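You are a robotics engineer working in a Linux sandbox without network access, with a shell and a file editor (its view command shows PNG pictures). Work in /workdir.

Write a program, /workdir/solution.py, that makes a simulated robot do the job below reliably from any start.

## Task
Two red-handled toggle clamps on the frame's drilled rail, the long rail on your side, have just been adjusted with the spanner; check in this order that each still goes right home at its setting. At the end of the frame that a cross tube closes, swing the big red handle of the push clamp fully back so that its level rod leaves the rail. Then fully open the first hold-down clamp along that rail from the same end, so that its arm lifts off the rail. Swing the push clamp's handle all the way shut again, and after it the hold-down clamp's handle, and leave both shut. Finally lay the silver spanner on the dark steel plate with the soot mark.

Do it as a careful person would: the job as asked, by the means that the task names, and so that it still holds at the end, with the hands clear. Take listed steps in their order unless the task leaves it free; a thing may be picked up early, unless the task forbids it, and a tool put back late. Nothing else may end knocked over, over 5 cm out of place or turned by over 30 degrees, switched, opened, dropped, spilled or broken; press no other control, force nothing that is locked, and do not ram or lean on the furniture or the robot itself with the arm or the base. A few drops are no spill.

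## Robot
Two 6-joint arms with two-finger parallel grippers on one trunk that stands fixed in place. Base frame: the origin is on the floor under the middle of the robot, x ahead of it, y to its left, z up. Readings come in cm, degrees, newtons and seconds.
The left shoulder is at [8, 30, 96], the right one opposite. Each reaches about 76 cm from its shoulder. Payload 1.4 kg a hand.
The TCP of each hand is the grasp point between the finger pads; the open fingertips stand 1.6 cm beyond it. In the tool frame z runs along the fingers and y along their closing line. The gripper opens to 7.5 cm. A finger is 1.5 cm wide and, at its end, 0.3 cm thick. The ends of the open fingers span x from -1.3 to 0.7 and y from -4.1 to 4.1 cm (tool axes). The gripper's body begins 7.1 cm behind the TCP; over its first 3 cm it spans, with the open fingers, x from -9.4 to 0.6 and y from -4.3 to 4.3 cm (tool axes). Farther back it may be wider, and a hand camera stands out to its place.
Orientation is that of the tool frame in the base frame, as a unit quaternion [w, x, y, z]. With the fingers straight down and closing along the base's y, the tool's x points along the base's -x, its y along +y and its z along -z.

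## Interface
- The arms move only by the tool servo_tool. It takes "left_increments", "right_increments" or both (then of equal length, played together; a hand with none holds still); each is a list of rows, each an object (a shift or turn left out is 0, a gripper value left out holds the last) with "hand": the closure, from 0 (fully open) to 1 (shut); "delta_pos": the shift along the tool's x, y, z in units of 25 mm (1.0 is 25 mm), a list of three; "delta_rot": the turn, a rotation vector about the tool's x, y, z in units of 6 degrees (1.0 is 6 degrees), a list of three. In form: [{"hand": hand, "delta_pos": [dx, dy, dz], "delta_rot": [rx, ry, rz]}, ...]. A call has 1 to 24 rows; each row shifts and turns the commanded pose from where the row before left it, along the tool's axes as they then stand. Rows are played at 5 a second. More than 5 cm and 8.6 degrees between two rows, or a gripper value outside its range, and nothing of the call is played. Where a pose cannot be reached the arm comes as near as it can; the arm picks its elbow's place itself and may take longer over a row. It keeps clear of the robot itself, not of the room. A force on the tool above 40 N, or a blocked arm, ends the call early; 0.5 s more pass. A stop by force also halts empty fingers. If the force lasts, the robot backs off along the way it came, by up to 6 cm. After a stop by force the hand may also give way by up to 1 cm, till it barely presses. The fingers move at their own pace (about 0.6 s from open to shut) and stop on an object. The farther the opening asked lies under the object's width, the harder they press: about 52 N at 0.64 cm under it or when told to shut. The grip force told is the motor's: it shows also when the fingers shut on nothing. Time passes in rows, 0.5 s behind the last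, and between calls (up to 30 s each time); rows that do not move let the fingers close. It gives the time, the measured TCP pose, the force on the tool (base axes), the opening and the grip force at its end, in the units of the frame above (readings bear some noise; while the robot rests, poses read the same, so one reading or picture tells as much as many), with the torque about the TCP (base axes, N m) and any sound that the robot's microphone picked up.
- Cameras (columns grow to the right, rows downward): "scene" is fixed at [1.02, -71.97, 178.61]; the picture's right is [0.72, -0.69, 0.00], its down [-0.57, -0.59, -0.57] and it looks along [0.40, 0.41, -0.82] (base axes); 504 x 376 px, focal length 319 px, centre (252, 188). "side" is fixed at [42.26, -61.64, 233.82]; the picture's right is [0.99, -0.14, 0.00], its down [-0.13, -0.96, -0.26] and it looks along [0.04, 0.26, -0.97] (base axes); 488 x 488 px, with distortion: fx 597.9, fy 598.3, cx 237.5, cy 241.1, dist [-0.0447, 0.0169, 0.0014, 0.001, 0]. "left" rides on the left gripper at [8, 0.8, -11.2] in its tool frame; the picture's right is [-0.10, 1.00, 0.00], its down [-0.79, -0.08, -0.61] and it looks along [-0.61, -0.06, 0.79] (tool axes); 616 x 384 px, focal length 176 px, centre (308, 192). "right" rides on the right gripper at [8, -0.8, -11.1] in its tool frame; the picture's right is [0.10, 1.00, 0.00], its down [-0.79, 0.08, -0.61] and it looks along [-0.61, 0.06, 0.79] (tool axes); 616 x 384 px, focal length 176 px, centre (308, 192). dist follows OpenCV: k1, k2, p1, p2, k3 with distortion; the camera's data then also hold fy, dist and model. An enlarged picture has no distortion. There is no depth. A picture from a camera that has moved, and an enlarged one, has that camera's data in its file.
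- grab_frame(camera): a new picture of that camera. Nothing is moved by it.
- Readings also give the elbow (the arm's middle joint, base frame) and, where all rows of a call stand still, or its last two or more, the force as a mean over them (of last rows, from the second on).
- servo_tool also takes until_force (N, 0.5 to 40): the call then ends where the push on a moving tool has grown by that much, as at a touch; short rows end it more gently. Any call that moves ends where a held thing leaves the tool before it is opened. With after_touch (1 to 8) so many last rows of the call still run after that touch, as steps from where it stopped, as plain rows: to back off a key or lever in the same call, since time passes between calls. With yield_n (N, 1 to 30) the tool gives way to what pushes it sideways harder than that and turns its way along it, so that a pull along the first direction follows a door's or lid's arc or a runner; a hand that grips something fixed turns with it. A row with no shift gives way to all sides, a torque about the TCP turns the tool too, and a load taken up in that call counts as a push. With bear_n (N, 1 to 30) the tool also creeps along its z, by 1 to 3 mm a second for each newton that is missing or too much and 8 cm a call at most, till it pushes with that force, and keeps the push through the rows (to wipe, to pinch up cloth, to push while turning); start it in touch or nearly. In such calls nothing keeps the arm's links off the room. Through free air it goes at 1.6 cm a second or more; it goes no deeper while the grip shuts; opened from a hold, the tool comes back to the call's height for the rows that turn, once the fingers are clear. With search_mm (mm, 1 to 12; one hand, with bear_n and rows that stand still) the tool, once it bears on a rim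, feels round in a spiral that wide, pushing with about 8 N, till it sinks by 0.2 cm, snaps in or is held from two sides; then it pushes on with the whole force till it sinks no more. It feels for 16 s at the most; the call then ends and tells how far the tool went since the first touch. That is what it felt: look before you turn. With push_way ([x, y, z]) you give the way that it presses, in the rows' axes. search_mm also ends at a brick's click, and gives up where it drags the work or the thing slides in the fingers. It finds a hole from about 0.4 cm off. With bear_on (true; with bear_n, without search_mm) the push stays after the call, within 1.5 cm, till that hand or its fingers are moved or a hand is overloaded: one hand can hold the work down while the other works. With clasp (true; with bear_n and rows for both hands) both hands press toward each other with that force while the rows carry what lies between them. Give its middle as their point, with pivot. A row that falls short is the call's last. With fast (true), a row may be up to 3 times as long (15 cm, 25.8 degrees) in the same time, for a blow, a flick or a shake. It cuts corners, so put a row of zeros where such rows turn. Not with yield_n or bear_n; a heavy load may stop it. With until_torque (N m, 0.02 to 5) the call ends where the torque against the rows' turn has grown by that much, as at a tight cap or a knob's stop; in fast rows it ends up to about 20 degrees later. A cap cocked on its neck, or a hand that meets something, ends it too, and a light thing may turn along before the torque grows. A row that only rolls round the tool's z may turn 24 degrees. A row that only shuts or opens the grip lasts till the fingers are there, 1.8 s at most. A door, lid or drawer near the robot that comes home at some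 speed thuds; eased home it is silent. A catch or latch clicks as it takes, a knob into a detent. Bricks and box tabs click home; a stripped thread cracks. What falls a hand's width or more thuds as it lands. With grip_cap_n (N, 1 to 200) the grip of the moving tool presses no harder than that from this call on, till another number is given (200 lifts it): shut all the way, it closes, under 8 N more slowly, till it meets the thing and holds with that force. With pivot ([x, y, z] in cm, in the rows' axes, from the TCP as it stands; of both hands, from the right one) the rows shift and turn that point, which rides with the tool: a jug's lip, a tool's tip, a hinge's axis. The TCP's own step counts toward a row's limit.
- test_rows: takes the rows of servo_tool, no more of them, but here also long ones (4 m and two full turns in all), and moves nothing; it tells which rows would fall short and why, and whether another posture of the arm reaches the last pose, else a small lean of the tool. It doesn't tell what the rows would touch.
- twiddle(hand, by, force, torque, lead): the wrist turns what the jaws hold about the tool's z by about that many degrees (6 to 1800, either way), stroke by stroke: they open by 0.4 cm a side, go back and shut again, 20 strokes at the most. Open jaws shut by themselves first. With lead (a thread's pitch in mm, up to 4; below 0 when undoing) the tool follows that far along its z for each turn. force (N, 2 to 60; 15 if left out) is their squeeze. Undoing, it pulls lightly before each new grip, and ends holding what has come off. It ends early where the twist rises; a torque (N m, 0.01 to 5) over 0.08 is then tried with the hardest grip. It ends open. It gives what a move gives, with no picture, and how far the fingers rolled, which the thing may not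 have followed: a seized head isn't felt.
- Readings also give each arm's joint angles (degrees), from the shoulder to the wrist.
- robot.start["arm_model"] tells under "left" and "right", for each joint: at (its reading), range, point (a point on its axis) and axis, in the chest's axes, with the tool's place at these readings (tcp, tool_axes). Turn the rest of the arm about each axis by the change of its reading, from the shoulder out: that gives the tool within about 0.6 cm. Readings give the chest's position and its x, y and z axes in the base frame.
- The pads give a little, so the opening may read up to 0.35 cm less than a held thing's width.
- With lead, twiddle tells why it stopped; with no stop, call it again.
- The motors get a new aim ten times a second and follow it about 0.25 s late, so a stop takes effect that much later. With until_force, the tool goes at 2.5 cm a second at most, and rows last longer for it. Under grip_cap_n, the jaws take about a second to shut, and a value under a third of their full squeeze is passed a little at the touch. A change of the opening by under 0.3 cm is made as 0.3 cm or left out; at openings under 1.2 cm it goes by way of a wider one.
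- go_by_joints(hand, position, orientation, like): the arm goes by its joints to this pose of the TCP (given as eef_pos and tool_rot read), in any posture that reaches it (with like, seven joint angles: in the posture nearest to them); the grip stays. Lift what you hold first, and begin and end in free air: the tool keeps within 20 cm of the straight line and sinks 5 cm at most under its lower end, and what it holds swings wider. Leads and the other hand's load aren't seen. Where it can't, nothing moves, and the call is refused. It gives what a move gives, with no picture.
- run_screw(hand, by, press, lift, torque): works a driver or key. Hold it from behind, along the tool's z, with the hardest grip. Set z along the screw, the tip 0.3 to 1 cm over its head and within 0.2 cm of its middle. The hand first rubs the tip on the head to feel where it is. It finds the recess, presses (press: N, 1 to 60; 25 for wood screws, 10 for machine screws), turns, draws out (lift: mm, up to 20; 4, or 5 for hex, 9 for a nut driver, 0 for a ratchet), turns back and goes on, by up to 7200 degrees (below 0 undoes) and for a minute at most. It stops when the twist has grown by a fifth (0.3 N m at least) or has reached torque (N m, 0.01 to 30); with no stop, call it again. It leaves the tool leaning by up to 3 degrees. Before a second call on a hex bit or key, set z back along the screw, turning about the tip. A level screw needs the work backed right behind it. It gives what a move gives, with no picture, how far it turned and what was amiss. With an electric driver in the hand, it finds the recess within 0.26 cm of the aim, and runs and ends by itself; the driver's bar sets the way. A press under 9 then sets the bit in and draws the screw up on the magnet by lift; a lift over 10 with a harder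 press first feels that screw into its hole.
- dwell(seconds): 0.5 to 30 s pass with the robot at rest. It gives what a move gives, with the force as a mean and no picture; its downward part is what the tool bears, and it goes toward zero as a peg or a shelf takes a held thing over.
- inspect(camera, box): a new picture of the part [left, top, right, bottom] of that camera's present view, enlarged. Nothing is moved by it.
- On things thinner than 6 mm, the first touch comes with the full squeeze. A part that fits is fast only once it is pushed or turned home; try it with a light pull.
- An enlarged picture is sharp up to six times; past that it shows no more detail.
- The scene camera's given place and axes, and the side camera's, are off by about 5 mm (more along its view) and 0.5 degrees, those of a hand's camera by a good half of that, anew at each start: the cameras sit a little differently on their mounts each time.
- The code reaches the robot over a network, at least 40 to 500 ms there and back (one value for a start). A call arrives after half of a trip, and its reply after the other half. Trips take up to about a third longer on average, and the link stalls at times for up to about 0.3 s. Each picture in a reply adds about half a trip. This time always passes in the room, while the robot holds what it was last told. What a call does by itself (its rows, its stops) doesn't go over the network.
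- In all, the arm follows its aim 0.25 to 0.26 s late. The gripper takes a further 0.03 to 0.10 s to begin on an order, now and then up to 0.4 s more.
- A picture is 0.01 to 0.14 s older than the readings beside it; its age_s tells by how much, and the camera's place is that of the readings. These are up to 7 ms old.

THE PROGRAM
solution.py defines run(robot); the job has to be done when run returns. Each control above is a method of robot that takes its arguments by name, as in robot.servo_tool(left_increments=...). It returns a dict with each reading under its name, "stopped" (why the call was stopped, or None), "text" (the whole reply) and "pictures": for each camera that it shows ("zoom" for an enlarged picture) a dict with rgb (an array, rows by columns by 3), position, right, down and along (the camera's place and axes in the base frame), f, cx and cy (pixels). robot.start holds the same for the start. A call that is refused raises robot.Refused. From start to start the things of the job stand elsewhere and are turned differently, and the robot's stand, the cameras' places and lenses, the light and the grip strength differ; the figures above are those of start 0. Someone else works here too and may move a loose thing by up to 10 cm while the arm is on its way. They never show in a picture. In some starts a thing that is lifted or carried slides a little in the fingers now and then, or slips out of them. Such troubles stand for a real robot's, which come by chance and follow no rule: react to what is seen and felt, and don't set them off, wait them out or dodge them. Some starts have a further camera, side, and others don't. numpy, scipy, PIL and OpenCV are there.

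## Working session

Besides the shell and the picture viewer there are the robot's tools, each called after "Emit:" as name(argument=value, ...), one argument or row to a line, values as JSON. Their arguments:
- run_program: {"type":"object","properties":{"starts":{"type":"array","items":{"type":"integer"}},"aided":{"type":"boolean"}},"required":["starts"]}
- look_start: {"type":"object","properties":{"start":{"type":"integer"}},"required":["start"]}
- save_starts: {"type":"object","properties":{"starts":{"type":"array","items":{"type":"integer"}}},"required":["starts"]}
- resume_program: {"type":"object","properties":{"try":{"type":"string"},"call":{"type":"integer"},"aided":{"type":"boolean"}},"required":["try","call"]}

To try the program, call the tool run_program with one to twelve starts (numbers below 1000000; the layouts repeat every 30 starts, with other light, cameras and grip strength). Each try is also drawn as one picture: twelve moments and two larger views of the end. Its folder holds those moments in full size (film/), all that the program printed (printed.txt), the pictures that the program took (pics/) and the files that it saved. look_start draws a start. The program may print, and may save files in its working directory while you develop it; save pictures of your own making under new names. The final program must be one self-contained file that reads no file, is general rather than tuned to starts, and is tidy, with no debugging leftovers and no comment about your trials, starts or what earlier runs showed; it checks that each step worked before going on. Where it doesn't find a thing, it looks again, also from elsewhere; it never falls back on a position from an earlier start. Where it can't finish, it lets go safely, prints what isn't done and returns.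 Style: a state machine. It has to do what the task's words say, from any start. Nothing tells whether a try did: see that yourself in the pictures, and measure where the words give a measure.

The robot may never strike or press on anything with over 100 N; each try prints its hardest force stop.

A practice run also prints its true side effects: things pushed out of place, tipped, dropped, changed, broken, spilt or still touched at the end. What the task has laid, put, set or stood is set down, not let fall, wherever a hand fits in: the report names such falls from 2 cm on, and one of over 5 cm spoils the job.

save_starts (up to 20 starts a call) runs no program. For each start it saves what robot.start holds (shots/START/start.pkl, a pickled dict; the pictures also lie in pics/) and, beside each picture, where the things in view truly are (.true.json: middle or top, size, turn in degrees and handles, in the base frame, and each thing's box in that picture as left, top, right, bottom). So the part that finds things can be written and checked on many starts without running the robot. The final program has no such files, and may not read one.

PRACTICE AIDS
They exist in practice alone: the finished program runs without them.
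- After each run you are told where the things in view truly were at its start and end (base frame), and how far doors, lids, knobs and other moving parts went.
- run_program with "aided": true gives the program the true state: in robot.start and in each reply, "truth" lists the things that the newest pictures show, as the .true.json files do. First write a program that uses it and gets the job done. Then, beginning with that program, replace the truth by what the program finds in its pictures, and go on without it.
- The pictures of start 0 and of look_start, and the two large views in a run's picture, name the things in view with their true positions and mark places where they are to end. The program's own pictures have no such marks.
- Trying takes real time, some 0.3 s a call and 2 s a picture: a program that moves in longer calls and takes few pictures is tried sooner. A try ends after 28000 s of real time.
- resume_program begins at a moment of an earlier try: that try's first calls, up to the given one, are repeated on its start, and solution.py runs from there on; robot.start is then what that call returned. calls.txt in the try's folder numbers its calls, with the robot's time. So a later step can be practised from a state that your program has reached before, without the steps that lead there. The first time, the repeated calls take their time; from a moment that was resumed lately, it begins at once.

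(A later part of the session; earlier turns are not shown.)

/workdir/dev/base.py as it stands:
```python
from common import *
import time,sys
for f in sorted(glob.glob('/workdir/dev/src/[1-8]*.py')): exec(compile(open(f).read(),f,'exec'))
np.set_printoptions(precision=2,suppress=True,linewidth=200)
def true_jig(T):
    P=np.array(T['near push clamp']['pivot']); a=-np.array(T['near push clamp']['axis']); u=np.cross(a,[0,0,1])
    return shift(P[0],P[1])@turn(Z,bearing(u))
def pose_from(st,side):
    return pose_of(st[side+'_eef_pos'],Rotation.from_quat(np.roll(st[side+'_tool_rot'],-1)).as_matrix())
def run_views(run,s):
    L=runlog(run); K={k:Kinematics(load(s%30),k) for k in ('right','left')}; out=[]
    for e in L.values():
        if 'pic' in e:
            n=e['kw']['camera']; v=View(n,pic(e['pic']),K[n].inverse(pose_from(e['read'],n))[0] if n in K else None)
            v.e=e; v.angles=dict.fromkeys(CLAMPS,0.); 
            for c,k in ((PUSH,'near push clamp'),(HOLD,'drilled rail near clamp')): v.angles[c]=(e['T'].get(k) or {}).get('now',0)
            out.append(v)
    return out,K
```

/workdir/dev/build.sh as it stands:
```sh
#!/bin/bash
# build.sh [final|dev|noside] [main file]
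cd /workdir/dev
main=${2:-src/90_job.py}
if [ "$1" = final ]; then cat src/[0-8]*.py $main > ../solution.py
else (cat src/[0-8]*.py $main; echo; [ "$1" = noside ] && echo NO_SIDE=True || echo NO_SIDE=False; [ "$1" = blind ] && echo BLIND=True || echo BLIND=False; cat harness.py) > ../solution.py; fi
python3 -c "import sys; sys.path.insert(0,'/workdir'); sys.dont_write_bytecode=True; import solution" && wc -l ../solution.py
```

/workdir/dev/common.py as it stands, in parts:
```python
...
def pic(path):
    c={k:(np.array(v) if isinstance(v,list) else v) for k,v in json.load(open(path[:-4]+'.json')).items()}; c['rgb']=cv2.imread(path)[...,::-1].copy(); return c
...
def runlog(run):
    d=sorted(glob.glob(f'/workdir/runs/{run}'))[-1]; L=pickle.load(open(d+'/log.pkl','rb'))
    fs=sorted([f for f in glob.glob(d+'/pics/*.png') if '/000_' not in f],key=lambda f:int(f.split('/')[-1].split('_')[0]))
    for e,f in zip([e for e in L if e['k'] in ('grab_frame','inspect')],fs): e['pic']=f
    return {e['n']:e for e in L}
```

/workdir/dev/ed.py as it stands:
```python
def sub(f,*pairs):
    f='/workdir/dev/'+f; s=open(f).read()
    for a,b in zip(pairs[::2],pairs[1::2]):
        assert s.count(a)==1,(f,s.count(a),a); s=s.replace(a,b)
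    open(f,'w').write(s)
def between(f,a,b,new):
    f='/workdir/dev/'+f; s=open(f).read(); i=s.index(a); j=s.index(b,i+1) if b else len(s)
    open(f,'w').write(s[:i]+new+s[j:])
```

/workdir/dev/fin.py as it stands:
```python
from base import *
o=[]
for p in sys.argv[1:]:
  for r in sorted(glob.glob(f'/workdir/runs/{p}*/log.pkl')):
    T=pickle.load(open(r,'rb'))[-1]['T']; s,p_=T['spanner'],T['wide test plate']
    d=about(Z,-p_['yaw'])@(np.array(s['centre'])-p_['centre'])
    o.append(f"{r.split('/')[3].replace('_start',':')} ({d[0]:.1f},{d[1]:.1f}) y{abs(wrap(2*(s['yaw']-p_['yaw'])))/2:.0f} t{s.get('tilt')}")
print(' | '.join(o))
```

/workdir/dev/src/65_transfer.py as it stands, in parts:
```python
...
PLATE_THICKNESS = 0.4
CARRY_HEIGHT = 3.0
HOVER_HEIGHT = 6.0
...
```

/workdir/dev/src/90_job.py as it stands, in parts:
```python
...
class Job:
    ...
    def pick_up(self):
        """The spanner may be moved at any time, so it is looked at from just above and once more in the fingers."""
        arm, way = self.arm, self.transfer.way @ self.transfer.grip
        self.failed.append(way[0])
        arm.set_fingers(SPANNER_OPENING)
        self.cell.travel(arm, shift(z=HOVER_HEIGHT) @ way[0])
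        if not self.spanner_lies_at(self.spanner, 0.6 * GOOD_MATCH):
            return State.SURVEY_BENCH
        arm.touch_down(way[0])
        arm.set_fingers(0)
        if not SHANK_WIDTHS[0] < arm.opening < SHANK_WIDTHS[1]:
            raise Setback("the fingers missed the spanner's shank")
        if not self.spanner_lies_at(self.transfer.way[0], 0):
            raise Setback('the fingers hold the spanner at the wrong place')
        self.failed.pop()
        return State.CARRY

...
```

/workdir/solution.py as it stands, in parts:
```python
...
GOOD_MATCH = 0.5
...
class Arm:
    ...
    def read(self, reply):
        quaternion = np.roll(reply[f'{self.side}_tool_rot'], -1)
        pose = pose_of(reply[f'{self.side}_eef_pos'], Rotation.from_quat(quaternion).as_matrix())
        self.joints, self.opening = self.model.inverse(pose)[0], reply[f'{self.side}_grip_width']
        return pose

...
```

Emit:
run_program(
  starts=[35,65,81,86,85,61,63,68],
  aided=true,
)

```text
start 35: the program ran to its end; ended at 377 s after 265 calls; force stops 0; side effects: none; picture: runs/025_start35/film.png
truly, at the start (base frame, cm): near push clamp middle [62.4, 9.3, 95.4], turned to -0.0 degrees (shut 0.0, open 115.0); drilled rail near clamp middle [43.0, 29.5, 96.2], turned to -0.0 degrees (shut 0.0, open 62.0); spanner middle [58.3, -22.3, 76.5], turned -119.0 degrees; wide test plate middle [75.0, -8.8, 76.2], turned 138.0 degrees; tape measure middle [39.6, -42.4, 79.3], turned 75.0 degrees; drilled rail near clamp bar middle [49.3, 35.7, 96.2], turned to 0.0 degrees (shut 0.0, open 90.0); anti-spatter spray trigger middle [33.8, -48.1, 94.0], turned to -0.0 degrees (shut 0.0, open 20.0); degreaser spray trigger middle [47.1, -49.8, 94.0], turned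 to -0.0 degrees (shut 0.0, open 20.0); anti-spatter spray middle [32.5, -50.9, 87.2], turned -115.0 degrees; degreaser spray middle [44.9, -52.0, 87.2], turned -135.0 degrees; near push clamp plunger middle [64.3, 11.2, 91.2], slid to 0.04 (shut 0.0, open 3.0); far push clamp middle [25.4, 46.3, 95.4], turned to -0.0 degrees (shut 0.0, open 115.0); far push clamp plunger middle [27.3, 48.2, 91.2], slid to 0.04 (shut 0.0, open 3.0); rubber mallet middle [65.8, -41.7, 78.9], turned 45.0 degrees; end tube clamp middle [70.1, 33.1, 96.2], turned to -0.0 degrees (shut 0.0, open 62.0); shop rag middle [53.0, -63.9, 76.3], its own corners [[53.5, -74.7, 76.3], [63.3, -63.6, 76.3], [52.5, -53.6, 76.6], [42.7, -64.6, 76.3]], 100% lying open
truly, at the end (base frame, cm): near push clamp middle [62.4, 9.3, 95.4], turned to -0.0 degrees (shut 0.0, open 115.0); drilled rail near clamp middle [43.0, 29.5, 96.2], turned to -0.0 degrees (shut 0.0, open 62.0); spanner middle [73.2, -9.5, 76.8], turned 179.0 degrees; wide test plate middle [75.0, -8.7, 76.2], turned 138.0 degrees; far push clamp middle [25.4, 46.3, 95.4], turned to -0.0 degrees (shut 0.0, open 115.0); far push clamp plunger middle [27.3, 48.2, 91.2], slid to 0.04 (shut 0.0, open 3.0); anti-spatter spray trigger middle [33.8, -48.1, 94.0], turned to -0.0 degrees (shut 0.0, open 20.0); drilled rail near clamp bar middle [49.3, 35.7, 96.2], turned to 0.0 degrees (shut 0.0, open 90.0); cross tube clamp bar middle [40.2, 64.2, 96.2], turned to 0.0 degrees (shut 0.0, open 90.0); degreaser spray trigger middle [47.1, -49.8, 94.0], turned to -0.0 degrees (shut 0.0, open 20.0); plain cross tube middle [41.6, 62.5, 91.0], turned 45.0 degrees; cross tube clamp middle [33.9, 70.4, 96.2], turned to -0.0 degrees (shut 0.0, open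 62.0); drilled rail far clamp middle [7.5, 65.0, 96.2], turned to -0.0 degrees (shut 0.0, open 62.0); drilled steel rail middle [18.4, 68.7, 91.0], turned 45.0 degrees; drilled rail far clamp bar middle [14.0, 71.4, 96.7], turned to 0.0 degrees (shut 0.0, open 90.0); anti-spatter spray middle [32.5, -50.9, 87.2], turned -115.0 degrees
truly, parts that move: near push clamp turns from 0 (shut) to 115 (open) degrees: -0 at the start, -0 to 115 on the way, -0 at the end; drilled rail near clamp turns from 0 (shut) to 62 (open) degrees: -0 at the start, -0 to 62 on the way, -0 at the end; drilled rail near clamp bar turns from 0 (shut) to 90 (open) degrees: 0 at the start, -0.2 to 90 on the way, 0 at the end; anti-spatter spray trigger turns from 0 (shut) to 20 (open) degrees: -0 at the start, -0 to -0 on the way, -0 at the end; degreaser spray trigger turns from 0 (shut) to 20 (open) degrees: -0 at the start, -0 to -0 on the way, -0 at the end; near push clamp plunger slides from 0 (shut) to 30 (open) mm: 0.4 at the start, 0.4 to 30 on the way, 0.4 at the end; far push clamp turns from 0 (shut) to 115 (open) degrees: -0 at the start, -0 to -0 on the way, -0 at the end; far push clamp plunger slides from 0 (shut) to 30 (open) mm: 0.4 at the start, 0.4 to 0.4 on the way, 0.4 at the end

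start 65: the program ran to its end; ended at 403 s after 277 calls; force stops 0; side effects: none; picture: runs/025_start65/film.png
truly, at the start (base frame, cm): near push clamp middle [62.4, 9.3, 95.4], turned to -0.0 degrees (shut 0.0, open 115.0); drilled rail near clamp middle [43.0, 29.5, 96.2], turned to -0.0 degrees (shut 0.0, open 62.0); spanner middle [58.3, -22.3, 76.5], turned -119.0 degrees; wide test plate middle [75.0, -8.8, 76.2], turned 138.0 degrees; tape measure middle [39.6, -42.4, 79.3], turned 75.0 degrees; drilled rail near clamp bar middle [49.3, 35.7, 96.2], turned to 0.0 degrees (shut 0.0, open 90.0); anti-spatter spray trigger middle [33.8, -48.1, 94.0], turned to -0.0 degrees (shut 0.0, open 20.0); degreaser spray trigger middle [47.1, -49.8, 94.0], turned to -0.0 degrees (shut 0.0, open 20.0); anti-spatter spray middle [32.5, -50.9, 87.2], turned -115.0 degrees; degreaser spray middle [44.9, -52.0, 87.2], turned -135.0 degrees; near push clamp plunger middle [64.3, 11.2, 91.2], slid to 0.04 (shut 0.0, open 3.0); far push clamp middle [25.4, 46.3, 95.4], turned to -0.0 degrees (shut 0.0, open 115.0); far push clamp plunger middle [27.3, 48.2, 91.2], slid to 0.04 (shut 0.0, open 3.0); end tube clamp middle [70.1, 33.1, 96.2], turned to -0.0 degrees (shut 0.0, open 62.0); rubber mallet middle [65.8, -41.7, 78.9], turned 45.0 degrees; shop rag middle [53.0, -63.9, 76.3], its own corners [[53.5, -74.7, 76.3], [63.3, -63.6, 76.3], [52.5, -53.6, 76.6], [42.7, -64.6, 76.3]], 100% lying open
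truly, at the end (base frame, cm): near push clamp middle [62.4, 9.3, 95.4], turned to -0.0 degrees (shut 0.0, open 115.0); drilled rail near clamp middle [43.0, 29.5, 96.2], turned to -0.0 degrees (shut 0.0, open 62.0); spanner middle [72.7, -9.9, 76.7], turned -162.0 degrees; wide test plate middle [75.0, -8.8, 76.2], turned 138.0 degrees; far push clamp middle [25.4, 46.3, 95.4], turned to -0.0 degrees (shut 0.0, open 115.0); anti-spatter spray trigger middle [33.8, -48.1, 94.0], turned to -0.0 degrees (shut 0.0, open 20.0); far push clamp plunger middle [27.3, 48.2, 91.2], slid to 0.04 (shut 0.0, open 3.0); degreaser spray trigger middle [47.1, -49.8, 94.0], turned to -0.0 degrees (shut 0.0, open 20.0); drilled rail near clamp bar middle [49.3, 35.7, 96.2], turned to 0.0 degrees (shut 0.0, open 90.0); cross tube clamp bar middle [40.2, 64.2, 96.2], turned to 0.0 degrees (shut 0.0, open 90.0); plain cross tube middle [41.6, 62.5, 91.0], turned 45.0 degrees; anti-spatter spray middle [32.5, -50.9, 87.2], turned -115.0 degrees; degreaser spray middle [44.9, -52.0, 87.2], turned -135.0 degrees; drilled steel rail middle [18.4, 68.7, 91.0], turned 45.0 degrees; tape measure middle [39.6, -42.4, 79.3], turned 75.0 degrees; part-welded steel frame middle [28.0, 78.2, 91.0], turned 45.0 degrees
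truly, parts that move: near push clamp turns from 0 (shut) to 115 (open) degrees: -0 at the start, -0 to 115 on the way, -0 at the end; drilled rail near clamp turns from 0 (shut) to 62 (open) degrees: -0 at the start, -0 to 62 on the way, -0 at the end; drilled rail near clamp bar turns from 0 (shut) to 90 (open) degrees: 0 at the start, -0.1 to 90 on the way, 0 at the end; anti-spatter spray trigger turns from 0 (shut) to 20 (open) degrees: -0 at the start, -0 to -0 on the way, -0 at the end; degreaser spray trigger turns from 0 (shut) to 20 (open) degrees: -0 at the start, -0 to -0 on the way, -0 at the end; near push clamp plunger slides from 0 (shut) to 30 (open) mm: 0.4 at the start, 0.4 to 30 on the way, 0.4 at the end; far push clamp turns from 0 (shut) to 115 (open) degrees: -0 at the start, -0 to -0 on the way, -0 at the end; far push clamp plunger slides from 0 (shut) to 30 (open) mm: 0.4 at the start, 0.4 to 0.4 on the way, 0.4 at the end

start 81: the program ran to its end; ended at 471 s after 319 calls; force stops 0; side effects: none; picture: runs/025_start81/film.png
truly, at the start (base frame, cm): near push clamp middle [69.5, 9.3, 95.4], turned to -0.0 degrees (shut 0.0, open 115.0); drilled rail near clamp middle [50.1, 29.5, 96.2], turned to -0.0 degrees (shut 0.0, open 62.0); spanner middle [53.9, -34.8, 76.3], turned -14.0 degrees; wide test plate middle [73.3, -19.9, 76.2], turned 127.0 degrees; tape measure middle [46.7, -42.4, 79.3], turned 75.0 degrees; far push clamp middle [32.4, 46.3, 95.4], turned to -0.0 degrees (shut 0.0, open 115.0); anti-spatter spray trigger middle [40.9, -48.1, 94.0], turned to -0.0 degrees (shut 0.0, open 20.0); far push clamp plunger middle [34.4, 48.2, 91.2], slid to 0.04 (shut 0.0, open 3.0); anti-spatter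 spray middle [39.6, -50.9, 87.2], turned -115.0 degrees; degreaser spray trigger middle [54.1, -49.8, 94.0], turned to -0.0 degrees (shut 0.0, open 20.0); degreaser spray middle [52.0, -52.0, 87.2], turned -135.0 degrees; drilled rail near clamp bar middle [56.4, 35.7, 96.2], turned to 0.0 degrees (shut 0.0, open 90.0); plain cross tube middle [48.6, 62.5, 91.0], turned 45.0 degrees; cross tube clamp bar middle [47.2, 64.2, 96.2], turned to 0.0 degrees (shut 0.0, open 90.0); drilled steel rail middle [25.5, 68.7, 91.0], turned 45.0 degrees; rubber mallet middle [72.8, -41.7, 78.9], turned 45.0 degrees
truly, at the end (base frame, cm): near push clamp middle [69.5, 9.3, 95.4], turned to -0.0 degrees (shut 0.0, open 115.0); drilled rail near clamp middle [50.1, 29.5, 96.2], turned to -0.0 degrees (shut 0.0, open 62.0); spanner middle [72.6, -19.2, 76.7], turned 7.0 degrees; wide test plate middle [73.3, -19.9, 76.2], turned 127.0 degrees; far push clamp middle [32.4, 46.3, 95.4], turned to -0.0 degrees (shut 0.0, open 115.0); far push clamp plunger middle [34.4, 48.2, 91.2], slid to 0.04 (shut 0.0, open 3.0); anti-spatter spray trigger middle [40.9, -48.1, 94.0], turned to -0.0 degrees (shut 0.0, open 20.0); drilled rail far clamp middle [14.6, 65.0, 96.2], turned to -0.0 degrees (shut 0.0, open 62.0); cross tube clamp bar middle [47.2, 64.2, 96.2], turned to 0.0 degrees (shut 0.0, open 90.0); drilled rail near clamp bar middle [56.4, 35.7, 96.2], turned to 0.0 degrees (shut 0.0, open 90.0); cross tube clamp middle [41.0, 70.4, 96.2], turned to -0.0 degrees (shut 0.0, open 62.0); drilled rail far clamp bar middle [21.0, 71.4, 96.7], turned to 0.0 degrees (shut 0.0, open 90.0); drilled steel rail middle [25.5, 68.7, 91.0], turned 45.0 degrees; plain cross tube middle [48.6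, 62.5, 91.0], turned 45.0 degrees; degreaser spray trigger middle [54.1, -49.8, 94.0], turned to -0.0 degrees (shut 0.0, open 20.0); anti-spatter spray middle [39.6, -50.9, 87.2], turned -115.0 degrees
truly, parts that move: near push clamp turns from 0 (shut) to 115 (open) degrees: -0 at the start, -0 to 115 on the way, -0 at the end; drilled rail near clamp turns from 0 (shut) to 62 (open) degrees: -0 at the start, -0 to 62 on the way, -0 at the end; far push clamp turns from 0 (shut) to 115 (open) degrees: -0 at the start, -0 to -0 on the way, -0 at the end; anti-spatter spray trigger turns from 0 (shut) to 20 (open) degrees: -0 at the start, -0 to -0 on the way, -0 at the end; far push clamp plunger slides from 0 (shut) to 30 (open) mm: 0.4 at the start, 0.4 to 0.4 on the way, 0.4 at the end; degreaser spray trigger turns from 0 (shut) to 20 (open) degrees: -0 at the start, -0 to -0 on the way, -0 at the end; drilled rail near clamp bar turns from 0 (shut) to 90 (open) degrees: 0 at the start, -0.2 to 90 on the way, 0 at the end; cross tube clamp bar turns from 0 (shut) to 90 (open) degrees: 0 at the start, 0 to 0 on the way, 0 at the end

start 86: the program ran to its end; ended at 433 s after 274 calls; force stops 1, the hardest at 40 N; side effects: none; picture: runs/025_start86/film.png
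truly, at the start (base frame, cm): near push clamp middle [69.5, 9.3, 95.4], turned to -0.0 degrees (shut 0.0, open 115.0); drilled rail near clamp middle [50.1, 29.5, 96.2], turned to -0.0 degrees (shut 0.0, open 62.0); spanner middle [53.7, -35.7, 76.4], turned 127.0 degrees; wide test plate middle [75.0, -13.3, 76.2], turned -135.0 degrees; tape measure middle [46.7, -42.4, 79.3], turned 75.0 degrees; far push clamp middle [32.4, 46.3, 95.4], turned to -0.0 degrees (shut 0.0, open 115.0); far push clamp plunger middle [34.4, 48.2, 91.2], slid to 0.04 (shut 0.0, open 3.0); anti-spatter spray trigger middle [40.9, -48.1, 94.0], turned to -0.0 degrees (shut 0.0, open 20.0); anti-spatter spray middle [39.6, -50.9, 87.2], turned -115.0 degrees; degreaser spray trigger middle [54.1, -49.8, 94.0], turned to -0.0 degrees (shut 0.0, open 20.0); degreaser spray middle [52.0, -52.0, 87.2], turned -135.0 degrees; drilled rail near clamp bar middle [56.4, 35.7, 96.2], turned to 0.0 degrees (shut 0.0, open 90.0); plain cross tube middle [48.6, 62.5, 91.0], turned 45.0 degrees; cross tube clamp bar middle [47.2, 64.2, 96.2], turned to 0.0 degrees (shut 0.0, open 90.0); drilled steel rail middle [25.5, 68.7, 91.0], turned 45.0 degrees; drilled rail far clamp middle [14.6, 65.0, 96.2], turned to -0.0 degrees (shut 0.0, open 62.0)
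truly, at the end (base frame, cm): near push clamp middle [69.5, 9.3, 95.4], turned to -0.0 degrees (shut 0.0, open 115.0); drilled rail near clamp middle [50.1, 29.5, 96.2], turned to -0.0 degrees (shut 0.0, open 62.0); spanner middle [74.7, -13.8, 76.8], turned -156.0 degrees; wide test plate middle [74.9, -13.3, 76.2], turned -135.0 degrees; far push clamp middle [32.4, 46.3, 95.4], turned to -0.0 degrees (shut 0.0, open 115.0); far push clamp plunger middle [34.4, 48.2, 91.2], slid to 0.04 (shut 0.0, open 3.0); anti-spatter spray trigger middle [40.9, -48.1, 94.0], turned to -0.0 degrees (shut 0.0, open 20.0); drilled rail far clamp middle [14.6, 65.0, 96.2], turned to -0.0 degrees (shut 0.0, open 62.0); cross tube clamp bar middle [47.2, 64.2, 96.2], turned to 0.0 degrees (shut 0.0, open 90.0); drilled rail near clamp bar middle [56.4, 35.7, 96.2], turned to 0.0 degrees (shut 0.0, open 90.0); degreaser spray trigger middle [54.1, -49.8, 94.0], turned to -0.0 degrees (shut 0.0, open 20.0); cross tube clamp middle [41.0, 70.4, 96.2], turned to -0.0 degrees (shut 0.0, open 62.0); drilled rail far clamp bar middle [21.0, 71.4, 96.7], turned to 0.0 degrees (shut 0.0, open 90.0); drilled steel rail middle [25.5, 68.7, 91.0], turned 45.0 degrees; plain cross tube middle [48.6, 62.5, 91.0], turned 45.0 degrees; anti-spatter spray middle [39.6, -50.9, 87.2], turned -115.0 degrees
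truly, parts that move: near push clamp turns from 0 (shut) to 115 (open) degrees: -0 at the start, -0 to 115 on the way, -0 at the end; drilled rail near clamp turns from 0 (shut) to 62 (open) degrees: -0 at the start, -0 to 62 on the way, -0 at the end; far push clamp turns from 0 (shut) to 115 (open) degrees: -0 at the start, -0 to -0 on the way, -0 at the end; far push clamp plunger slides from 0 (shut) to 30 (open) mm: 0.4 at the start, 0.4 to 0.4 on the way, 0.4 at the end; anti-spatter spray trigger turns from 0 (shut) to 20 (open) degrees: -0 at the start, -0 to -0 on the way, -0 at the end; degreaser spray trigger turns from 0 (shut) to 20 (open) degrees: -0 at the start, -0 to -0 on the way, -0 at the end; drilled rail near clamp bar turns from 0 (shut) to 90 (open) degrees: 0 at the start, -0.1 to 90 on the way, 0 at the end; cross tube clamp bar turns from 0 (shut) to 90 (open) degrees: 0 at the start, 0 to 0 on the way, 0 at the end

start 85: the program ran to its end; ended at 365 s after 256 calls; force stops 0; side effects: none; picture: runs/025_start85/film.png
truly, at the start (base frame, cm): near push clamp middle [55.7, -22.6, 95.4], turned to -0.0 degrees (shut 0.0, open 115.0); drilled rail near clamp middle [56.3, 5.4, 96.2], turned to -0.0 degrees (shut 0.0, open 62.0); spanner middle [19.0, -42.7, 76.5], turned 122.0 degrees; wide test plate middle [39.2, -46.1, 76.2], turned 36.0 degrees; tape measure middle [2.5, -45.5, 79.3], turned -6.0 degrees; degreaser spray trigger middle [3.1, -53.5, 94.0], turned to -0.0 degrees (shut 0.0, open 20.0); rubber mallet middle [22.0, -61.0, 78.9], turned 0.0 degrees; far push clamp middle [55.7, 29.8, 95.4], turned to -0.0 degrees (shut 0.0, open 115.0); anti-spatter spray trigger middle [-4.9, -45.7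, 94.0], turned to -0.0 degrees (shut 0.0, open 20.0); degreaser spray middle [0.0, -53.5, 87.2], turned 180.0 degrees; far push clamp plunger middle [58.4, 29.8, 91.2], slid to 0.04 (shut 0.0, open 3.0); near push clamp plunger middle [58.4, -22.6, 91.2], slid to 0.04 (shut 0.0, open 3.0); anti-spatter spray middle [-8.0, -45.6, 87.2], turned 178.0 degrees; long flat bar middle [49.0, -61.0, 76.3], turned -3.0 degrees; paint marker middle [23.0, -71.0, 76.9], turned 10.0 degrees; drilled rail far clamp middle [56.3, 55.6, 96.2], turned to -0.0 degrees (shut 0.0, open 62.0)
truly, at the end (base frame, cm): near push clamp middle [55.7, -22.6, 95.4], turned to -0.0 degrees (shut 0.0, open 115.0); drilled rail near clamp middle [56.3, 5.4, 96.2], turned to -0.0 degrees (shut 0.0, open 62.0); spanner middle [38.5, -45.9, 76.8], turned -151.0 degrees; wide test plate middle [39.2, -46.1, 76.2], turned 37.0 degrees; drilled rail far clamp middle [56.3, 55.6, 96.2], turned to -0.0 degrees (shut 0.0, open 62.0); far push clamp middle [55.7, 29.8, 95.4], turned to -0.0 degrees (shut 0.0, open 115.0); near push clamp plunger middle [58.4, -22.6, 91.2], slid to 0.04 (shut 0.0, open 3.0); far push clamp plunger middle [58.4, 29.8, 91.2], slid to 0.04 (shut 0.0, open 3.0); drilled rail far clamp bar middle [65.4, 55.6, 96.7], turned to 0.0 degrees (shut 0.0, open 90.0); degreaser spray trigger middle [3.1, -53.5, 94.0], turned to -0.0 degrees (shut 0.0, open 20.0); drilled steel rail middle [66.6, 50.6, 91.0], turned 0.0 degrees
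truly, parts that move: near push clamp turns from 0 (shut) to 115 (open) degrees: -0 at the start, -0 to 115 on the way, -0 at the end; drilled rail near clamp turns from 0 (shut) to 62 (open) degrees: -0 at the start, -0 to 62 on the way, -0 at the end; degreaser spray trigger turns from 0 (shut) to 20 (open) degrees: -0 at the start, -0 to -0 on the way, -0 at the end; far push clamp turns from 0 (shut) to 115 (open) degrees: -0 at the start, -0 to -0 on the way, -0 at the end; anti-spatter spray trigger turns from 0 (shut) to 20 (open) degrees: -0 at the start, -0 to -0 on the way, -0 at the end; far push clamp plunger slides from 0 (shut) to 30 (open) mm: 0.4 at the start, 0.4 to 0.4 on the way, 0.4 at the end; near push clamp plunger slides from 0 (shut) to 30 (open) mm: 0.4 at the start, 0.4 to 30 on the way, 0.4 at the end; drilled rail far clamp turns from 0 (shut) to 62 (open) degrees: -0 at the start, -0 to -0 on the way, -0 at the end

start 61: the program ran to its end; ended at 365 s after 244 calls; force stops 0; side effects: none; picture: runs/025_start61/film.png
truly, at the start (base frame, cm): near push clamp middle [65.7, -27.6, 95.4], turned to -0.0 degrees (shut 0.0, open 115.0); drilled rail near clamp middle [66.3, 0.4, 96.2], turned to -0.0 degrees (shut 0.0, open 62.0); spanner middle [45.3, -43.8, 76.5], turned 4.0 degrees; wide test plate middle [69.8, -49.4, 76.2], turned -101.0 degrees; far push clamp middle [65.7, 24.8, 95.4], turned to -0.0 degrees (shut 0.0, open 115.0); near push clamp plunger middle [68.4, -27.6, 91.2], slid to 0.04 (shut 0.0, open 3.0); far push clamp plunger middle [68.4, 24.8, 91.2], slid to 0.04 (shut 0.0, open 3.0); tape measure middle [13.0, -48.0, 79.3], turned 30.0 degrees; rubber mallet middle [32.0,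 -66.0, 78.9], turned 0.0 degrees; degreaser spray trigger middle [13.1, -58.5, 94.0], turned to -0.0 degrees (shut 0.0, open 20.0); anti-spatter spray trigger middle [4.9, -48.0, 94.0], turned to -0.0 degrees (shut 0.0, open 20.0); drilled steel rail middle [76.6, 45.5, 91.0], turned 0.0 degrees; degreaser spray middle [10.0, -58.5, 87.2], turned -180.0 degrees; long flat bar middle [59.0, -66.0, 76.3], turned -3.0 degrees; anti-spatter spray middle [2.0, -49.0, 87.2], turned -160.0 degrees
truly, at the end (base frame, cm): near push clamp middle [65.7, -27.6, 95.4], turned to -0.0 degrees (shut 0.0, open 115.0); drilled rail near clamp middle [66.3, 0.4, 96.2], turned to -0.0 degrees (shut 0.0, open 62.0); spanner middle [69.7, -49.5, 76.7], turned 2.0 degrees; wide test plate middle [69.8, -49.4, 76.2], turned -100.0 degrees; anti-spatter spray trigger middle [4.9, -48.0, 94.0], turned to -0.0 degrees (shut 0.0, open 20.0); drilled rail far clamp middle [66.3, 50.6, 96.2], turned to -0.0 degrees (shut 0.0, open 62.0); degreaser spray trigger middle [13.1, -58.5, 94.0], turned to -0.0 degrees (shut 0.0, open 20.0); near push clamp plunger middle [68.4, -27.6, 91.2], slid to 0.04 (shut 0.0, open 3.0); far push clamp middle [65.7, 24.8, 95.4], turned to -0.0 degrees (shut 0.0, open 115.0); tape measure middle [13.0, -48.0, 79.3], turned 30.0 degrees
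truly, parts that move: near push clamp turns from 0 (shut) to 115 (open) degrees: -0 at the start, -0 to 115 on the way, -0 at the end; drilled rail near clamp turns from 0 (shut) to 62 (open) degrees: -0 at the start, -0 to 62 on the way, -0 at the end; far push clamp turns from 0 (shut) to 115 (open) degrees: -0 at the start, -0 to -0 on the way, -0 at the end; near push clamp plunger slides from 0 (shut) to 30 (open) mm: 0.4 at the start, 0.4 to 30 on the way, 0.4 at the end; far push clamp plunger slides from 0 (shut) to 30 (open) mm: 0.4 at the start, 0.4 to 0.4 on the way, 0.4 at the end; degreaser spray trigger turns from 0 (shut) to 20 (open) degrees: -0 at the start, -0 to -0 on the way, -0 at the end; anti-spatter spray trigger turns from 0 (shut) to 20 (open) degrees: -0 at the start, -0 to -0 on the way, -0 at the end; drilled rail near clamp bar turns from 0 (shut) to 90 (open) degrees: 0 at the start, 0 to 90 on the way, 0 at the end

start 63: the program ran to its end; ended at 389 s after 257 calls; force stops 0; side effects: none; picture: runs/025_start63/film.png
truly, at the start (base frame, cm): near push clamp middle [60.7, -27.6, 95.4], turned to -0.0 degrees (shut 0.0, open 115.0); drilled rail near clamp middle [61.3, 0.4, 96.2], turned to -0.0 degrees (shut 0.0, open 62.0); spanner middle [29.8, -47.8, 76.3], turned -66.0 degrees; wide test plate middle [57.6, -52.6, 76.2], turned -91.0 degrees; far push clamp middle [60.7, 24.8, 95.4], turned to -0.0 degrees (shut 0.0, open 115.0); near push clamp plunger middle [63.4, -27.6, 91.2], slid to 0.04 (shut 0.0, open 3.0); far push clamp plunger middle [63.4, 24.8, 91.2], slid to 0.04 (shut 0.0, open 3.0); drilled rail far clamp middle [61.3, 50.6, 96.2], turned to -0.0 degrees (shut 0.0, open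 62.0); drilled steel rail middle [71.6, 45.5, 91.0], turned 0.0 degrees; tape measure middle [8.0, -48.0, 79.3], turned 30.0 degrees; drilled rail far clamp bar middle [70.4, 50.6, 96.7], turned to 0.0 degrees (shut 0.0, open 90.0); rubber mallet middle [27.0, -66.0, 78.9], turned 0.0 degrees; long flat bar middle [54.0, -66.0, 76.3], turned -3.0 degrees; degreaser spray trigger middle [8.1, -58.5, 94.0], turned to -0.0 degrees (shut 0.0, open 20.0); drilled rail near clamp bar middle [70.1, 0.4, 96.2], turned to 0.0 degrees (shut 0.0, open 90.0); anti-spatter spray trigger middle [-0.1, -48.0, 94.0], turned to -0.0 degrees (shut 0.0, open 20.0)
truly, at the end (base frame, cm): near push clamp middle [60.7, -27.6, 95.4], turned to -0.0 degrees (shut 0.0, open 115.0); drilled rail near clamp middle [61.3, 0.4, 96.2], turned to -0.0 degrees (shut 0.0, open 62.0); spanner middle [57.7, -52.5, 76.7], turned -70.0 degrees; wide test plate middle [57.6, -52.6, 76.2], turned -90.0 degrees; degreaser spray trigger middle [8.1, -58.5, 94.0], turned to -0.0 degrees (shut 0.0, open 20.0); anti-spatter spray trigger middle [-0.1, -48.0, 94.0], turned to -0.0 degrees (shut 0.0, open 20.0); drilled rail far clamp middle [61.3, 50.6, 96.2], turned to -0.0 degrees (shut 0.0, open 62.0); far push clamp middle [60.7, 24.8, 95.4], turned to -0.0 degrees (shut 0.0, open 115.0); degreaser spray middle [5.0, -58.5, 87.2], turned -180.0 degrees; tape measure middle [8.0, -48.0, 79.3], turned 30.0 degrees; rubber mallet middle [27.0, -66.0, 78.9], turned 0.0 degrees; anti-spatter spray middle [-3.0, -49.0, 87.2], turned -160.0 degrees; far push clamp plunger middle [63.4, 24.8, 91.2], slid to 0.04 (shut 0.0, open 3.0); drilled rail far clamp bar middle [70.4, 50.6, 96.7], turned to 0.0 degrees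 (shut 0.0, open 90.0)
truly, parts that move: near push clamp turns from 0 (shut) to 115 (open) degrees: -0 at the start, -0 to 115 on the way, -0 at the end; drilled rail near clamp turns from 0 (shut) to 62 (open) degrees: -0 at the start, -0 to 62 on the way, -0 at the end; far push clamp turns from 0 (shut) to 115 (open) degrees: -0 at the start, -0 to -0 on the way, -0 at the end; near push clamp plunger slides from 0 (shut) to 30 (open) mm: 0.4 at the start, 0.4 to 30 on the way, 0.4 at the end; far push clamp plunger slides from 0 (shut) to 30 (open) mm: 0.4 at the start, 0.4 to 0.4 on the way, 0.4 at the end; drilled rail far clamp turns from 0 (shut) to 62 (open) degrees: -0 at the start, -0 to -0 on the way, -0 at the end; drilled rail far clamp bar turns from 0 (shut) to 90 (open) degrees: 0 at the start, 0 to 0 on the way, 0 at the end; degreaser spray trigger turns from 0 (shut) to 20 (open) degrees: -0 at the start, -0 to -0 on the way, -0 at the end

start 68: the program ran to its end; ended at 380 s after 252 calls; force stops 0; side effects: none; picture: runs/025_start68/film.png
truly, at the start (base frame, cm): near push clamp middle [65.7, -27.6, 95.4], turned to -0.0 degrees (shut 0.0, open 115.0); drilled rail near clamp middle [66.3, 0.4, 96.2], turned to -0.0 degrees (shut 0.0, open 62.0); spanner middle [48.7, -48.6, 76.5], turned 119.0 degrees; wide test plate middle [65.2, -44.1, 76.2], turned -91.0 degrees; far push clamp middle [65.7, 24.8, 95.4], turned to -0.0 degrees (shut 0.0, open 115.0); near push clamp plunger middle [68.4, -27.6, 91.2], slid to 0.04 (shut 0.0, open 3.0); far push clamp plunger middle [68.4, 24.8, 91.2], slid to 0.04 (shut 0.0, open 3.0); tape measure middle [13.0, -48.0, 79.3], turned 30.0 degrees; drilled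 rail far clamp middle [66.3, 50.6, 96.2], turned to -0.0 degrees (shut 0.0, open 62.0); rubber mallet middle [32.0, -66.0, 78.9], turned 0.0 degrees; degreaser spray trigger middle [13.1, -58.5, 94.0], turned to -0.0 degrees (shut 0.0, open 20.0); anti-spatter spray trigger middle [4.9, -48.0, 94.0], turned to -0.0 degrees (shut 0.0, open 20.0); drilled steel rail middle [76.6, 45.5, 91.0], turned 0.0 degrees; drilled rail far clamp bar middle [75.4, 50.6, 96.7], turned to 0.0 degrees (shut 0.0, open 90.0); degreaser spray middle [10.0, -58.5, 87.2], turned -180.0 degrees; long flat bar middle [59.0, -66.0, 76.3], turned -3.0 degrees
truly, at the end (base frame, cm): near push clamp middle [65.7, -27.6, 95.4], turned to -0.0 degrees (shut 0.0, open 115.0); drilled rail near clamp middle [66.3, 0.4, 96.2], turned to -0.0 degrees (shut 0.0, open 62.0); spanner middle [65.5, -44.5, 76.7], turned 150.0 degrees; wide test plate middle [65.2, -44.1, 76.2], turned -91.0 degrees; anti-spatter spray trigger middle [4.9, -48.0, 94.0], turned to -0.0 degrees (shut 0.0, open 20.0); degreaser spray trigger middle [13.1, -58.5, 94.0], turned to -0.0 degrees (shut 0.0, open 20.0); near push clamp plunger middle [68.4, -27.6, 91.2], slid to 0.04 (shut 0.0, open 3.0); drilled rail far clamp middle [66.3, 50.6, 96.2], turned to -0.0 degrees (shut 0.0, open 62.0); tape measure middle [13.0, -48.0, 79.3], turned 30.0 degrees
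truly, parts that move: near push clamp turns from 0 (shut) to 115 (open) degrees: -0 at the start, -0 to 115 on the way, -0 at the end; drilled rail near clamp turns from 0 (shut) to 62 (open) degrees: -0 at the start, -0 to 62 on the way, -0 at the end; far push clamp turns from 0 (shut) to 115 (open) degrees: -0 at the start, -0 to -0 on the way, -0 at the end; near push clamp plunger slides from 0 (shut) to 30 (open) mm: 0.4 at the start, 0.4 to 30 on the way, 0.4 at the end; far push clamp plunger slides from 0 (shut) to 30 (open) mm: 0.4 at the start, 0.4 to 0.4 on the way, 0.4 at the end; drilled rail far clamp turns from 0 (shut) to 62 (open) degrees: -0 at the start, -0 to -0 on the way, -0 at the end; degreaser spray trigger turns from 0 (shut) to 20 (open) degrees: -0 at the start, -0 to -0 on the way, -0 at the end; anti-spatter spray trigger turns from 0 (shut) to 20 (open) degrees: -0 at the start, -0 to -0 on the way, -0 at the end
```

```bash
cd /workdir/dev; python3 sm.py 025 | grep -v "^ *$"; python3 fin.py 025; grep -v "^ *$" /workdir/runs/025_start86/printed.txt | cut -c1-200 | grep -B6 -A4 -i "force"
```

```text
35: rP>115 rHb>9 rHbbb>58 rHb>62 rPb>-0 rHbb>7 rH>-0 p.91 p.80 P.84*3 s.50 s.62 S.81 T[c0.94 l42 o4.0 s0] S.70 S.69 z-0.2 S.47*3 S.47*3 pick>C1.91 carr>S1.88 z0.1 set_>L P.76 S.65 calls 265 time 376.6 cpu 18
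61: rP>115 rH>16 rH>62 rP>-0 rH>7 rH>-0 p.75 p.73 P.79 s.65 s.57 S.83 T[c0.74 l42 o-2.0 s0] S.57 S.57 z-0.1 S.68 S.69 pick>C1.64 carr>S1.64 z0.1 set_>L P.71 S.69 calls 244 time 364.5 cpu 18
63: rP>115 rH>17 rH>62 rP>-0 rHbb>6 rH>-0 p.72 p.81 P.80 s.69 s.82 S.82 T[c0.32 l30 o0.0 s0] S.45 S.45 z-0. S.51 S.51 pick>C1.68 carr>S1.68 z0.2 set_>L P.72 S.67 calls 257 time 389.3 cpu 18
65: rP>115 rHb>11 rHbbb>62 rP>-0 rH>7 rH>-0 p.70 p.85 P.86*3 s.69 s.59 S.80 T[c0.96 l42 o2.0 s0] S.73 S.71 z-0.3
   While picking up the spanner: the fingers missed the spanner's shank
 P.88*3 S.79 S.77 T[c1.05 l42 o2.0 s0] S.68 S.68 z-0.3 S.50 S.50 pick>C1.77 carr>S1.77 z-0.1 set_>L P.76*3 S.61 calls 277 time 402.8 cpu 24
68: rP>115 rH>17 rH>62 rP>-0 rHb>7 rH>-0 p.59 p.80 P.81 s.62 s.71 S.82 T[c0.43 l30 o0.0 s0] S.66 S.66 z0. S.54 S.55 pick>C1.7 carr>S1.7 z0. set_>L P.66 S.82 calls 252 time 380.0 cpu 18
81: rPbb>80 rPbbb>114 rHb>11 rHbb>62 rPbbb>-0 rHbb>8 rH>-0 p.84 p.76 P.77 s.66 s.43*8 S.87 T[c0.42 l12 o3.0 s0] S.42 S.42 z-0.7 S.37 S.41 pick>C1.82 carr>S1.82 z-0.6 set_>L P.85 S.77 T[c1.43 l42 o0.0 s-22] S.33 S.33*3 z-0.5 S.69 S.67 pick>C1.68 carr>S1.68 z-0.4 set_>L P.69 S.76 calls 319 time 471.2 cpu 24
85: rP>115 rH>16 rH>62 rP>-0 rH>6 rH>-0 p.87 p.86 P.79 s.50 s.47*16 S.74 T[c0.55 l0 o-3.0 s0] S.75 S.74 z-0.2 S.45 S.48 pick>C1.63 carr>S1.63 z-0.4 set_>L P.66 S.77 calls 256 time 365.1 cpu 18
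86: rPbbbbb>101 rPbbb>115 rHb>11 rH
     [134] stopped in row 2 (right hand): the force on the tool passed its limit at 40 N (the readings are from after the stop); the 
>62 rPbbb>-0 rHbb>8 rH>-0 p.84 p.70 P.80 s.63 s.88 S.84 T[c1.57 l42 o5.5 s0] S.59 S.59 z-0.2 S.44 S.44*5 pick>C1.94 carr>S1.94 z0.1 set_>L P.74 S.76 calls 274 time 433.0 cpu 20
025:35 (0.8,1.8) y41 t2 | 025:61 (0.1,-0.1) y78 t2 | 025:63 (-0.1,0.1) y20 t0 | 025:65 (1.0,2.4) y60 t2 | 025:68 (0.4,0.3) y61 t2 | 025:81 (1.0,0.1) y60 t2 | 025:85 (-0.4,0.6) y8 t1 | 025:86 (0.5,0.2) y21 t1
  lever_over -0/0.8 6/0.8 11/0.8
  [114] angle scene 10.9+-1.0 m 0.95 true 11.0
  [115] angle side 10.9+-0.7 m 0.98 true 11.0
[115] t187 right hold-down clamp 10.9 62 h 0 roll 0 (0, 0)
  [120] obs right .0 1.0 .8 .0 .7 .6 .0 [64.31  3.51 44.76]
  [123] hold True 1.73 29.8 true 10.8
  [134] stopped in row 2 (right hand): the force on the tool passed its limit at 40 N (the readings are from after the stop); the commanded pose is now the measured one []
  swing 12/1.7 12/1.7 17/1.8 22/1.8 32/1.8 40/1.8 48/1.8 53/1.8 59/1.7 62/1.8 62/1.7 62/1.7 62/1.7 62/1.7
  [141] angle scene 63.2+-0.7 m 0.89 true 62.0
  [142] angle side 61.8+-0.4 m 0.96 true 62.0
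[142] t222 right push clamp 115.0 0 h 0 roll 0 (0, 0)
```

```bash
cd /workdir/dev; for s in 35 65; do grep -v "^ *$" /workdir/runs/025_start$s/printed.txt | cut -c1-200 | grep -E "cal |find|transfer|pick_up|carry|set_down|touch|While"; echo; done; python3 - <<'E'
from base import *
for r in('025_start35','025_start65'):
    L=runlog(r)
    for e in list(L.values())[-70:]:
        if e['k']=='inspect' and e['kw']['camera']=='right':
            p=pic(e['pic']); print(r,e['n'],p['position'],p['along'],e['read']['right_joint angles'])
E
```

```text
[28] t56 cal right [55.91  4.68 44.57] [-0.2  0.4  0.1 -0.1 -0.3 -0.2  1.   0.7  0.9  2.2  1.7 -1.2]
  [221] find plate scene 0.91 [73.5 -9. ] 138 ([75.0, -8.8, 76.2], 138.0, 0)
  [222] find plate side 0.80 [72.7 -8.6] 138 ([75.0, -8.8, 76.2], 138.0, 0)
  [225] find plate right 0.84 [71.6 -9.1] 138 ([75.0, -8.8, 76.2], 138.0, 0)
  [226] find spanner scene 0.50 [ 56.5 -22. ] -123 ([58.3, -22.3, 76.5], -119.0, 1)
  [227] find spanner side 0.62 [ 56.1 -22.1] -123 ([58.3, -22.3, 76.5], -119.0, 1)
  [230] find spanner right 0.81 [ 56.6 -22.1] -120 ([58.3, -22.3, 76.5], -119.0, 1)
[230] t325 transfer c0.94 lean 42.0 off 4.0 skew 0.0 to [71.6 -9.1 76.4] 178.0
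  [234] find spanner right 0.70 [ 56.7 -21.7] -117 ([58.3, -22.3, 76.5], -119.0, 1)
  [234] find spanner right 0.69 [ 56.7 -21.7] -117 ([58.3, -22.3, 76.5], -119.0, 1)
  [243] touch [ 0.1 -0.  -0.2] [78.33, 78.22, 78.19, 78.15, 78.2] ([58.3, -22.3, 76.5], -119.0, 1)
  [245] find spanner right 0.47 [ 55.4 -23.1] -117 ([58.6, -22.4, 76.5], -118.0, 1)
  [245] find spanner right 0.47 [ 55.4 -23.1] -117 ([58.6, -22.4, 76.5], -118.0, 1)
[245] pick_up>CARRY [ 54.7 -25.5  75.7] w 1.91 ([58.6, -22.4, 76.5], -118.0, 1)
[247] carry>SET_DOWN [67.  -9.4 78.6] w 1.88 ([72.5, -9.9, 78.8], -179.0, 1)
  [254] touch [0.2 0.1 0.1] [79.32, 79.33, 79.38, 79.22, 79.24] ([73.2, -9.6, 76.9], 179.0, 1)
[254] set_down>LET_GO [67.8 -8.9 76.5] w 1.88 ([73.2, -9.6, 76.9], 179.0, 1)
  [260] find plate right 0.76 [72.6 -9. ] 138 ([75.0, -8.7, 76.2], 138.0, 0)
  [263] find spanner right 0.65 [71.8 -9.6] -180 ([73.2, -9.5, 76.8], 179.0, 2)

[28] t53 cal right [56.09  4.5  44.74] [-0.2  0.3 -0.2 -0.2 -0.4 -0.3  0.9  0.7  0.8  2.4  1.5 -1.2]
  [203] find plate scene 0.70 [73.6 -9.1] 138 ([75.0, -8.8, 76.2], 138.0, 0)
  [204] find plate side 0.85 [73.6 -9.1] 138 ([75.0, -8.8, 76.2], 138.0, 0)
  [207] find plate right 0.86 [72.  -9.8] 138 ([75.0, -8.8, 76.2], 138.0, 0)
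  [209] find spanner scene 0.69 [ 57.1 -22.8] -120 ([58.3, -22.3, 76.5], -119.0, 1)
  [210] find spanner side 0.59 [ 56.5 -22.3] -120 ([58.3, -22.3, 76.5], -119.0, 1)
  [213] find spanner right 0.80 [ 56.7 -22.4] -120 ([58.3, -22.3, 76.5], -119.0, 1)
[213] t303 transfer c0.96 lean 42.0 off 2.0 skew 0.0 to [ 71.1 -10.1  76.4] -162.0
  [216] find spanner right 0.73 [ 56.5 -22.3] -120 ([58.3, -22.3, 76.5], -119.0, 1)
  [216] find spanner right 0.71 [ 56.5 -22.3] -120 ([58.3, -22.3, 76.5], -119.0, 1)
  [224] touch [ 0.1  0.1 -0.3] [78.75, 78.4, 78.25, 78.21, 78.24] ([61.9, -26.1, 76.5], -125.0, 1)
While picking up the spanner: the fingers missed the spanner's shank
  [232] find plate right 0.88 [72.2 -9.6] 138 ([75.0, -8.8, 76.2], 138.0, 0)
  [235] find spanner right 0.79 [ 60.2 -26.3] -126 ([61.9, -26.1, 76.5], -125.0, 1)
  [238] find spanner right 0.77 [ 59.9 -26.3] -126 ([61.9, -26.1, 76.5], -125.0, 1)
[238] t343 transfer c1.05 lean 42.0 off 2.0 skew 0.0 to [71.2 -9.9 76.4] -162.0
  [242] find spanner right 0.68 [ 60.5 -26.4] -123 ([61.9, -26.1, 76.5], -125.0, 1)
  [242] find spanner right 0.68 [ 60.5 -26.4] -123 ([61.9, -26.1, 76.5], -125.0, 1)
  [251] touch [ 0.   0.  -0.3] [78.92, 78.48, 78.28, 78.24, 78.29] ([61.9, -26.1, 76.5], -125.0, 1)
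  [253] find spanner right 0.50 [ 60.8 -25.7] -126 ([61.7, -26.0, 76.5], -126.0, 1)
  [253] find spanner right 0.50 [ 60.8 -25.7] -126 ([61.7, -26.0, 76.5], -126.0, 1)
[253] pick_up>CARRY [ 58.7 -27.8  75.7] w 1.77 ([61.7, -26.0, 76.5], -126.0, 1)
[255] carry>SET_DOWN [ 69.5 -11.   79.8] w 1.77 ([72.7, -10.5, 80.4], -162.0, 2)
  [264] touch [ 0.6  0.3 -0.1] [79.38, 79.27, 79.18, 79.23, 79.25] ([73.0, -9.8, 76.9], -162.0, 1)
[264] set_down>LET_GO [ 70.  -10.2  76.3] w 1.77 ([73.0, -9.8, 76.9], -162.0, 1)
  [271] find plate right 0.76 [72.2 -9.6] 138 ([75.0, -8.8, 76.2], 138.0, 0)
  [274] find spanner right 0.61 [ 70.7 -10.2] -162 ([72.7, -9.9, 76.7], -162.0, 2)

025_start35 205 [ 35.36  11.31 100.24] [ 0.11  0.99 -0.08] [70.1, 44.1, 0.0, 92.7, -42.2, 114.0, -84.5]
025_start35 225 [ 51.18 -23.8   91.76] [0.84 0.54 0.03] [10.5, 36.9, 0.0, 84.7, 5.1, 76.5, -13.0]
025_start35 230 [ 42.21 -23.83 119.61] [ 0.87  0.04 -0.49] [-7.1, 32.1, 0.0, 45.6, 67.8, 52.2, 50.7]
025_start35 260 [ 42.33 -18.52 116.26] [ 0.97  0.18 -0.15] [28.0, 38.5, 0.0, 31.6, 65.1, 128.2, -18.1]
025_start35 263 [ 42.28 -18.43 116.25] [ 0.97  0.18 -0.15] [28.2, 38.3, 0.0, 32.1, 64.9, 128.6, -18.1]
025_start65 213 [ 52.07 -31.81 108.44] [ 0.42  0.72 -0.56] [13.3, 22.9, 0.0, 83.1, 33.2, 90.5, -77.7]
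025_start65 232 [ 48.13 -25.66 103.39] [ 0.07  0.31 -0.95] [-9.7, 36.5, 0.0, 100.3, 37.8, 34.0, 102.3]
025_start65 235 [ 41.94 -24.06 119.75] [ 0.87  0.04 -0.48] [-7.6, 29.6, 0.0, 50.3, 64.4, 50.6, 52.4]
025_start65 238 [ 36.44 -23.64 107.79] [ 0.98  0.1  -0.15] [-5.0, 6.8, 0.0, 100.8, 22.3, 54.9, 38.9]
025_start65 271 [ 48.02 -25.74 103.2 ] [ 0.07  0.31 -0.95] [-9.8, 36.6, 0.0, 100.9, 37.0, 33.9, 102.5]
025_start65 274 [ 48.13 -25.75 103.16] [ 0.06  0.31 -0.95] [-9.8, 36.7, 0.0, 100.7, 37.4, 33.9, 102.8]
```

```bash
cd /workdir/dev; python3 - <<'E'
from ed import *
sub('src/65_transfer.py',"CARRY_HEIGHT = 3.0","CARRY_HEIGHT = 2.6")
sub('src/90_job.py',"self.spanner, 0.6 * GOOD_MATCH)","self.spanner, GOOD_MATCH / 2)")
E
./build.sh final; cd ..; awk 'length>120{print FILENAME": "FNR}' solution.py; python3 -m pyflakes solution.py 2>&1 | head; python3 -m pycodestyle --max-line-length=120 solution.py 2>&1 | head -5; grep -n -i -E "truth|open\(|pickle|trial|earlier|debug|print\(" solution.py; python3 - <<'E'
import ast,re
s=open('/workdir/solution.py').read(); t=ast.parse(s)
names=[n.name for n in ast.walk(t) if isinstance(n,(ast.FunctionDef,ast.ClassDef))]
names+=[x.id for n in t.body if isinstance(n,ast.Assign) for g in n.targets for x in ast.walk(g) if isinstance(x,ast.Name)]
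names+=[a.asname or a.name for n in t.body if isinstance(n,(ast.Import,ast.ImportFrom)) for a in n.names]
print([n for n in names if len(re.findall(r'\b'+n+r'\b',s))<2])
E
```

```text
1431 ../solution.py
python3.13: No module named pyflakes
python3.13: No module named pycodestyle
1312:                print(f'While {self.state.value}: {trouble}')
1418:        print('Both clamps were opened fully and are shut again; the spanner lies on the plate.')
1426:        print('Not done:', '; '.join(step.value for step in STEPS if step not in self.finished))
['raise_arms', 'check_handle', 'survey_bench', 'pick_up', 'set_down', 'let_go', 'retire', 'give_up']
```

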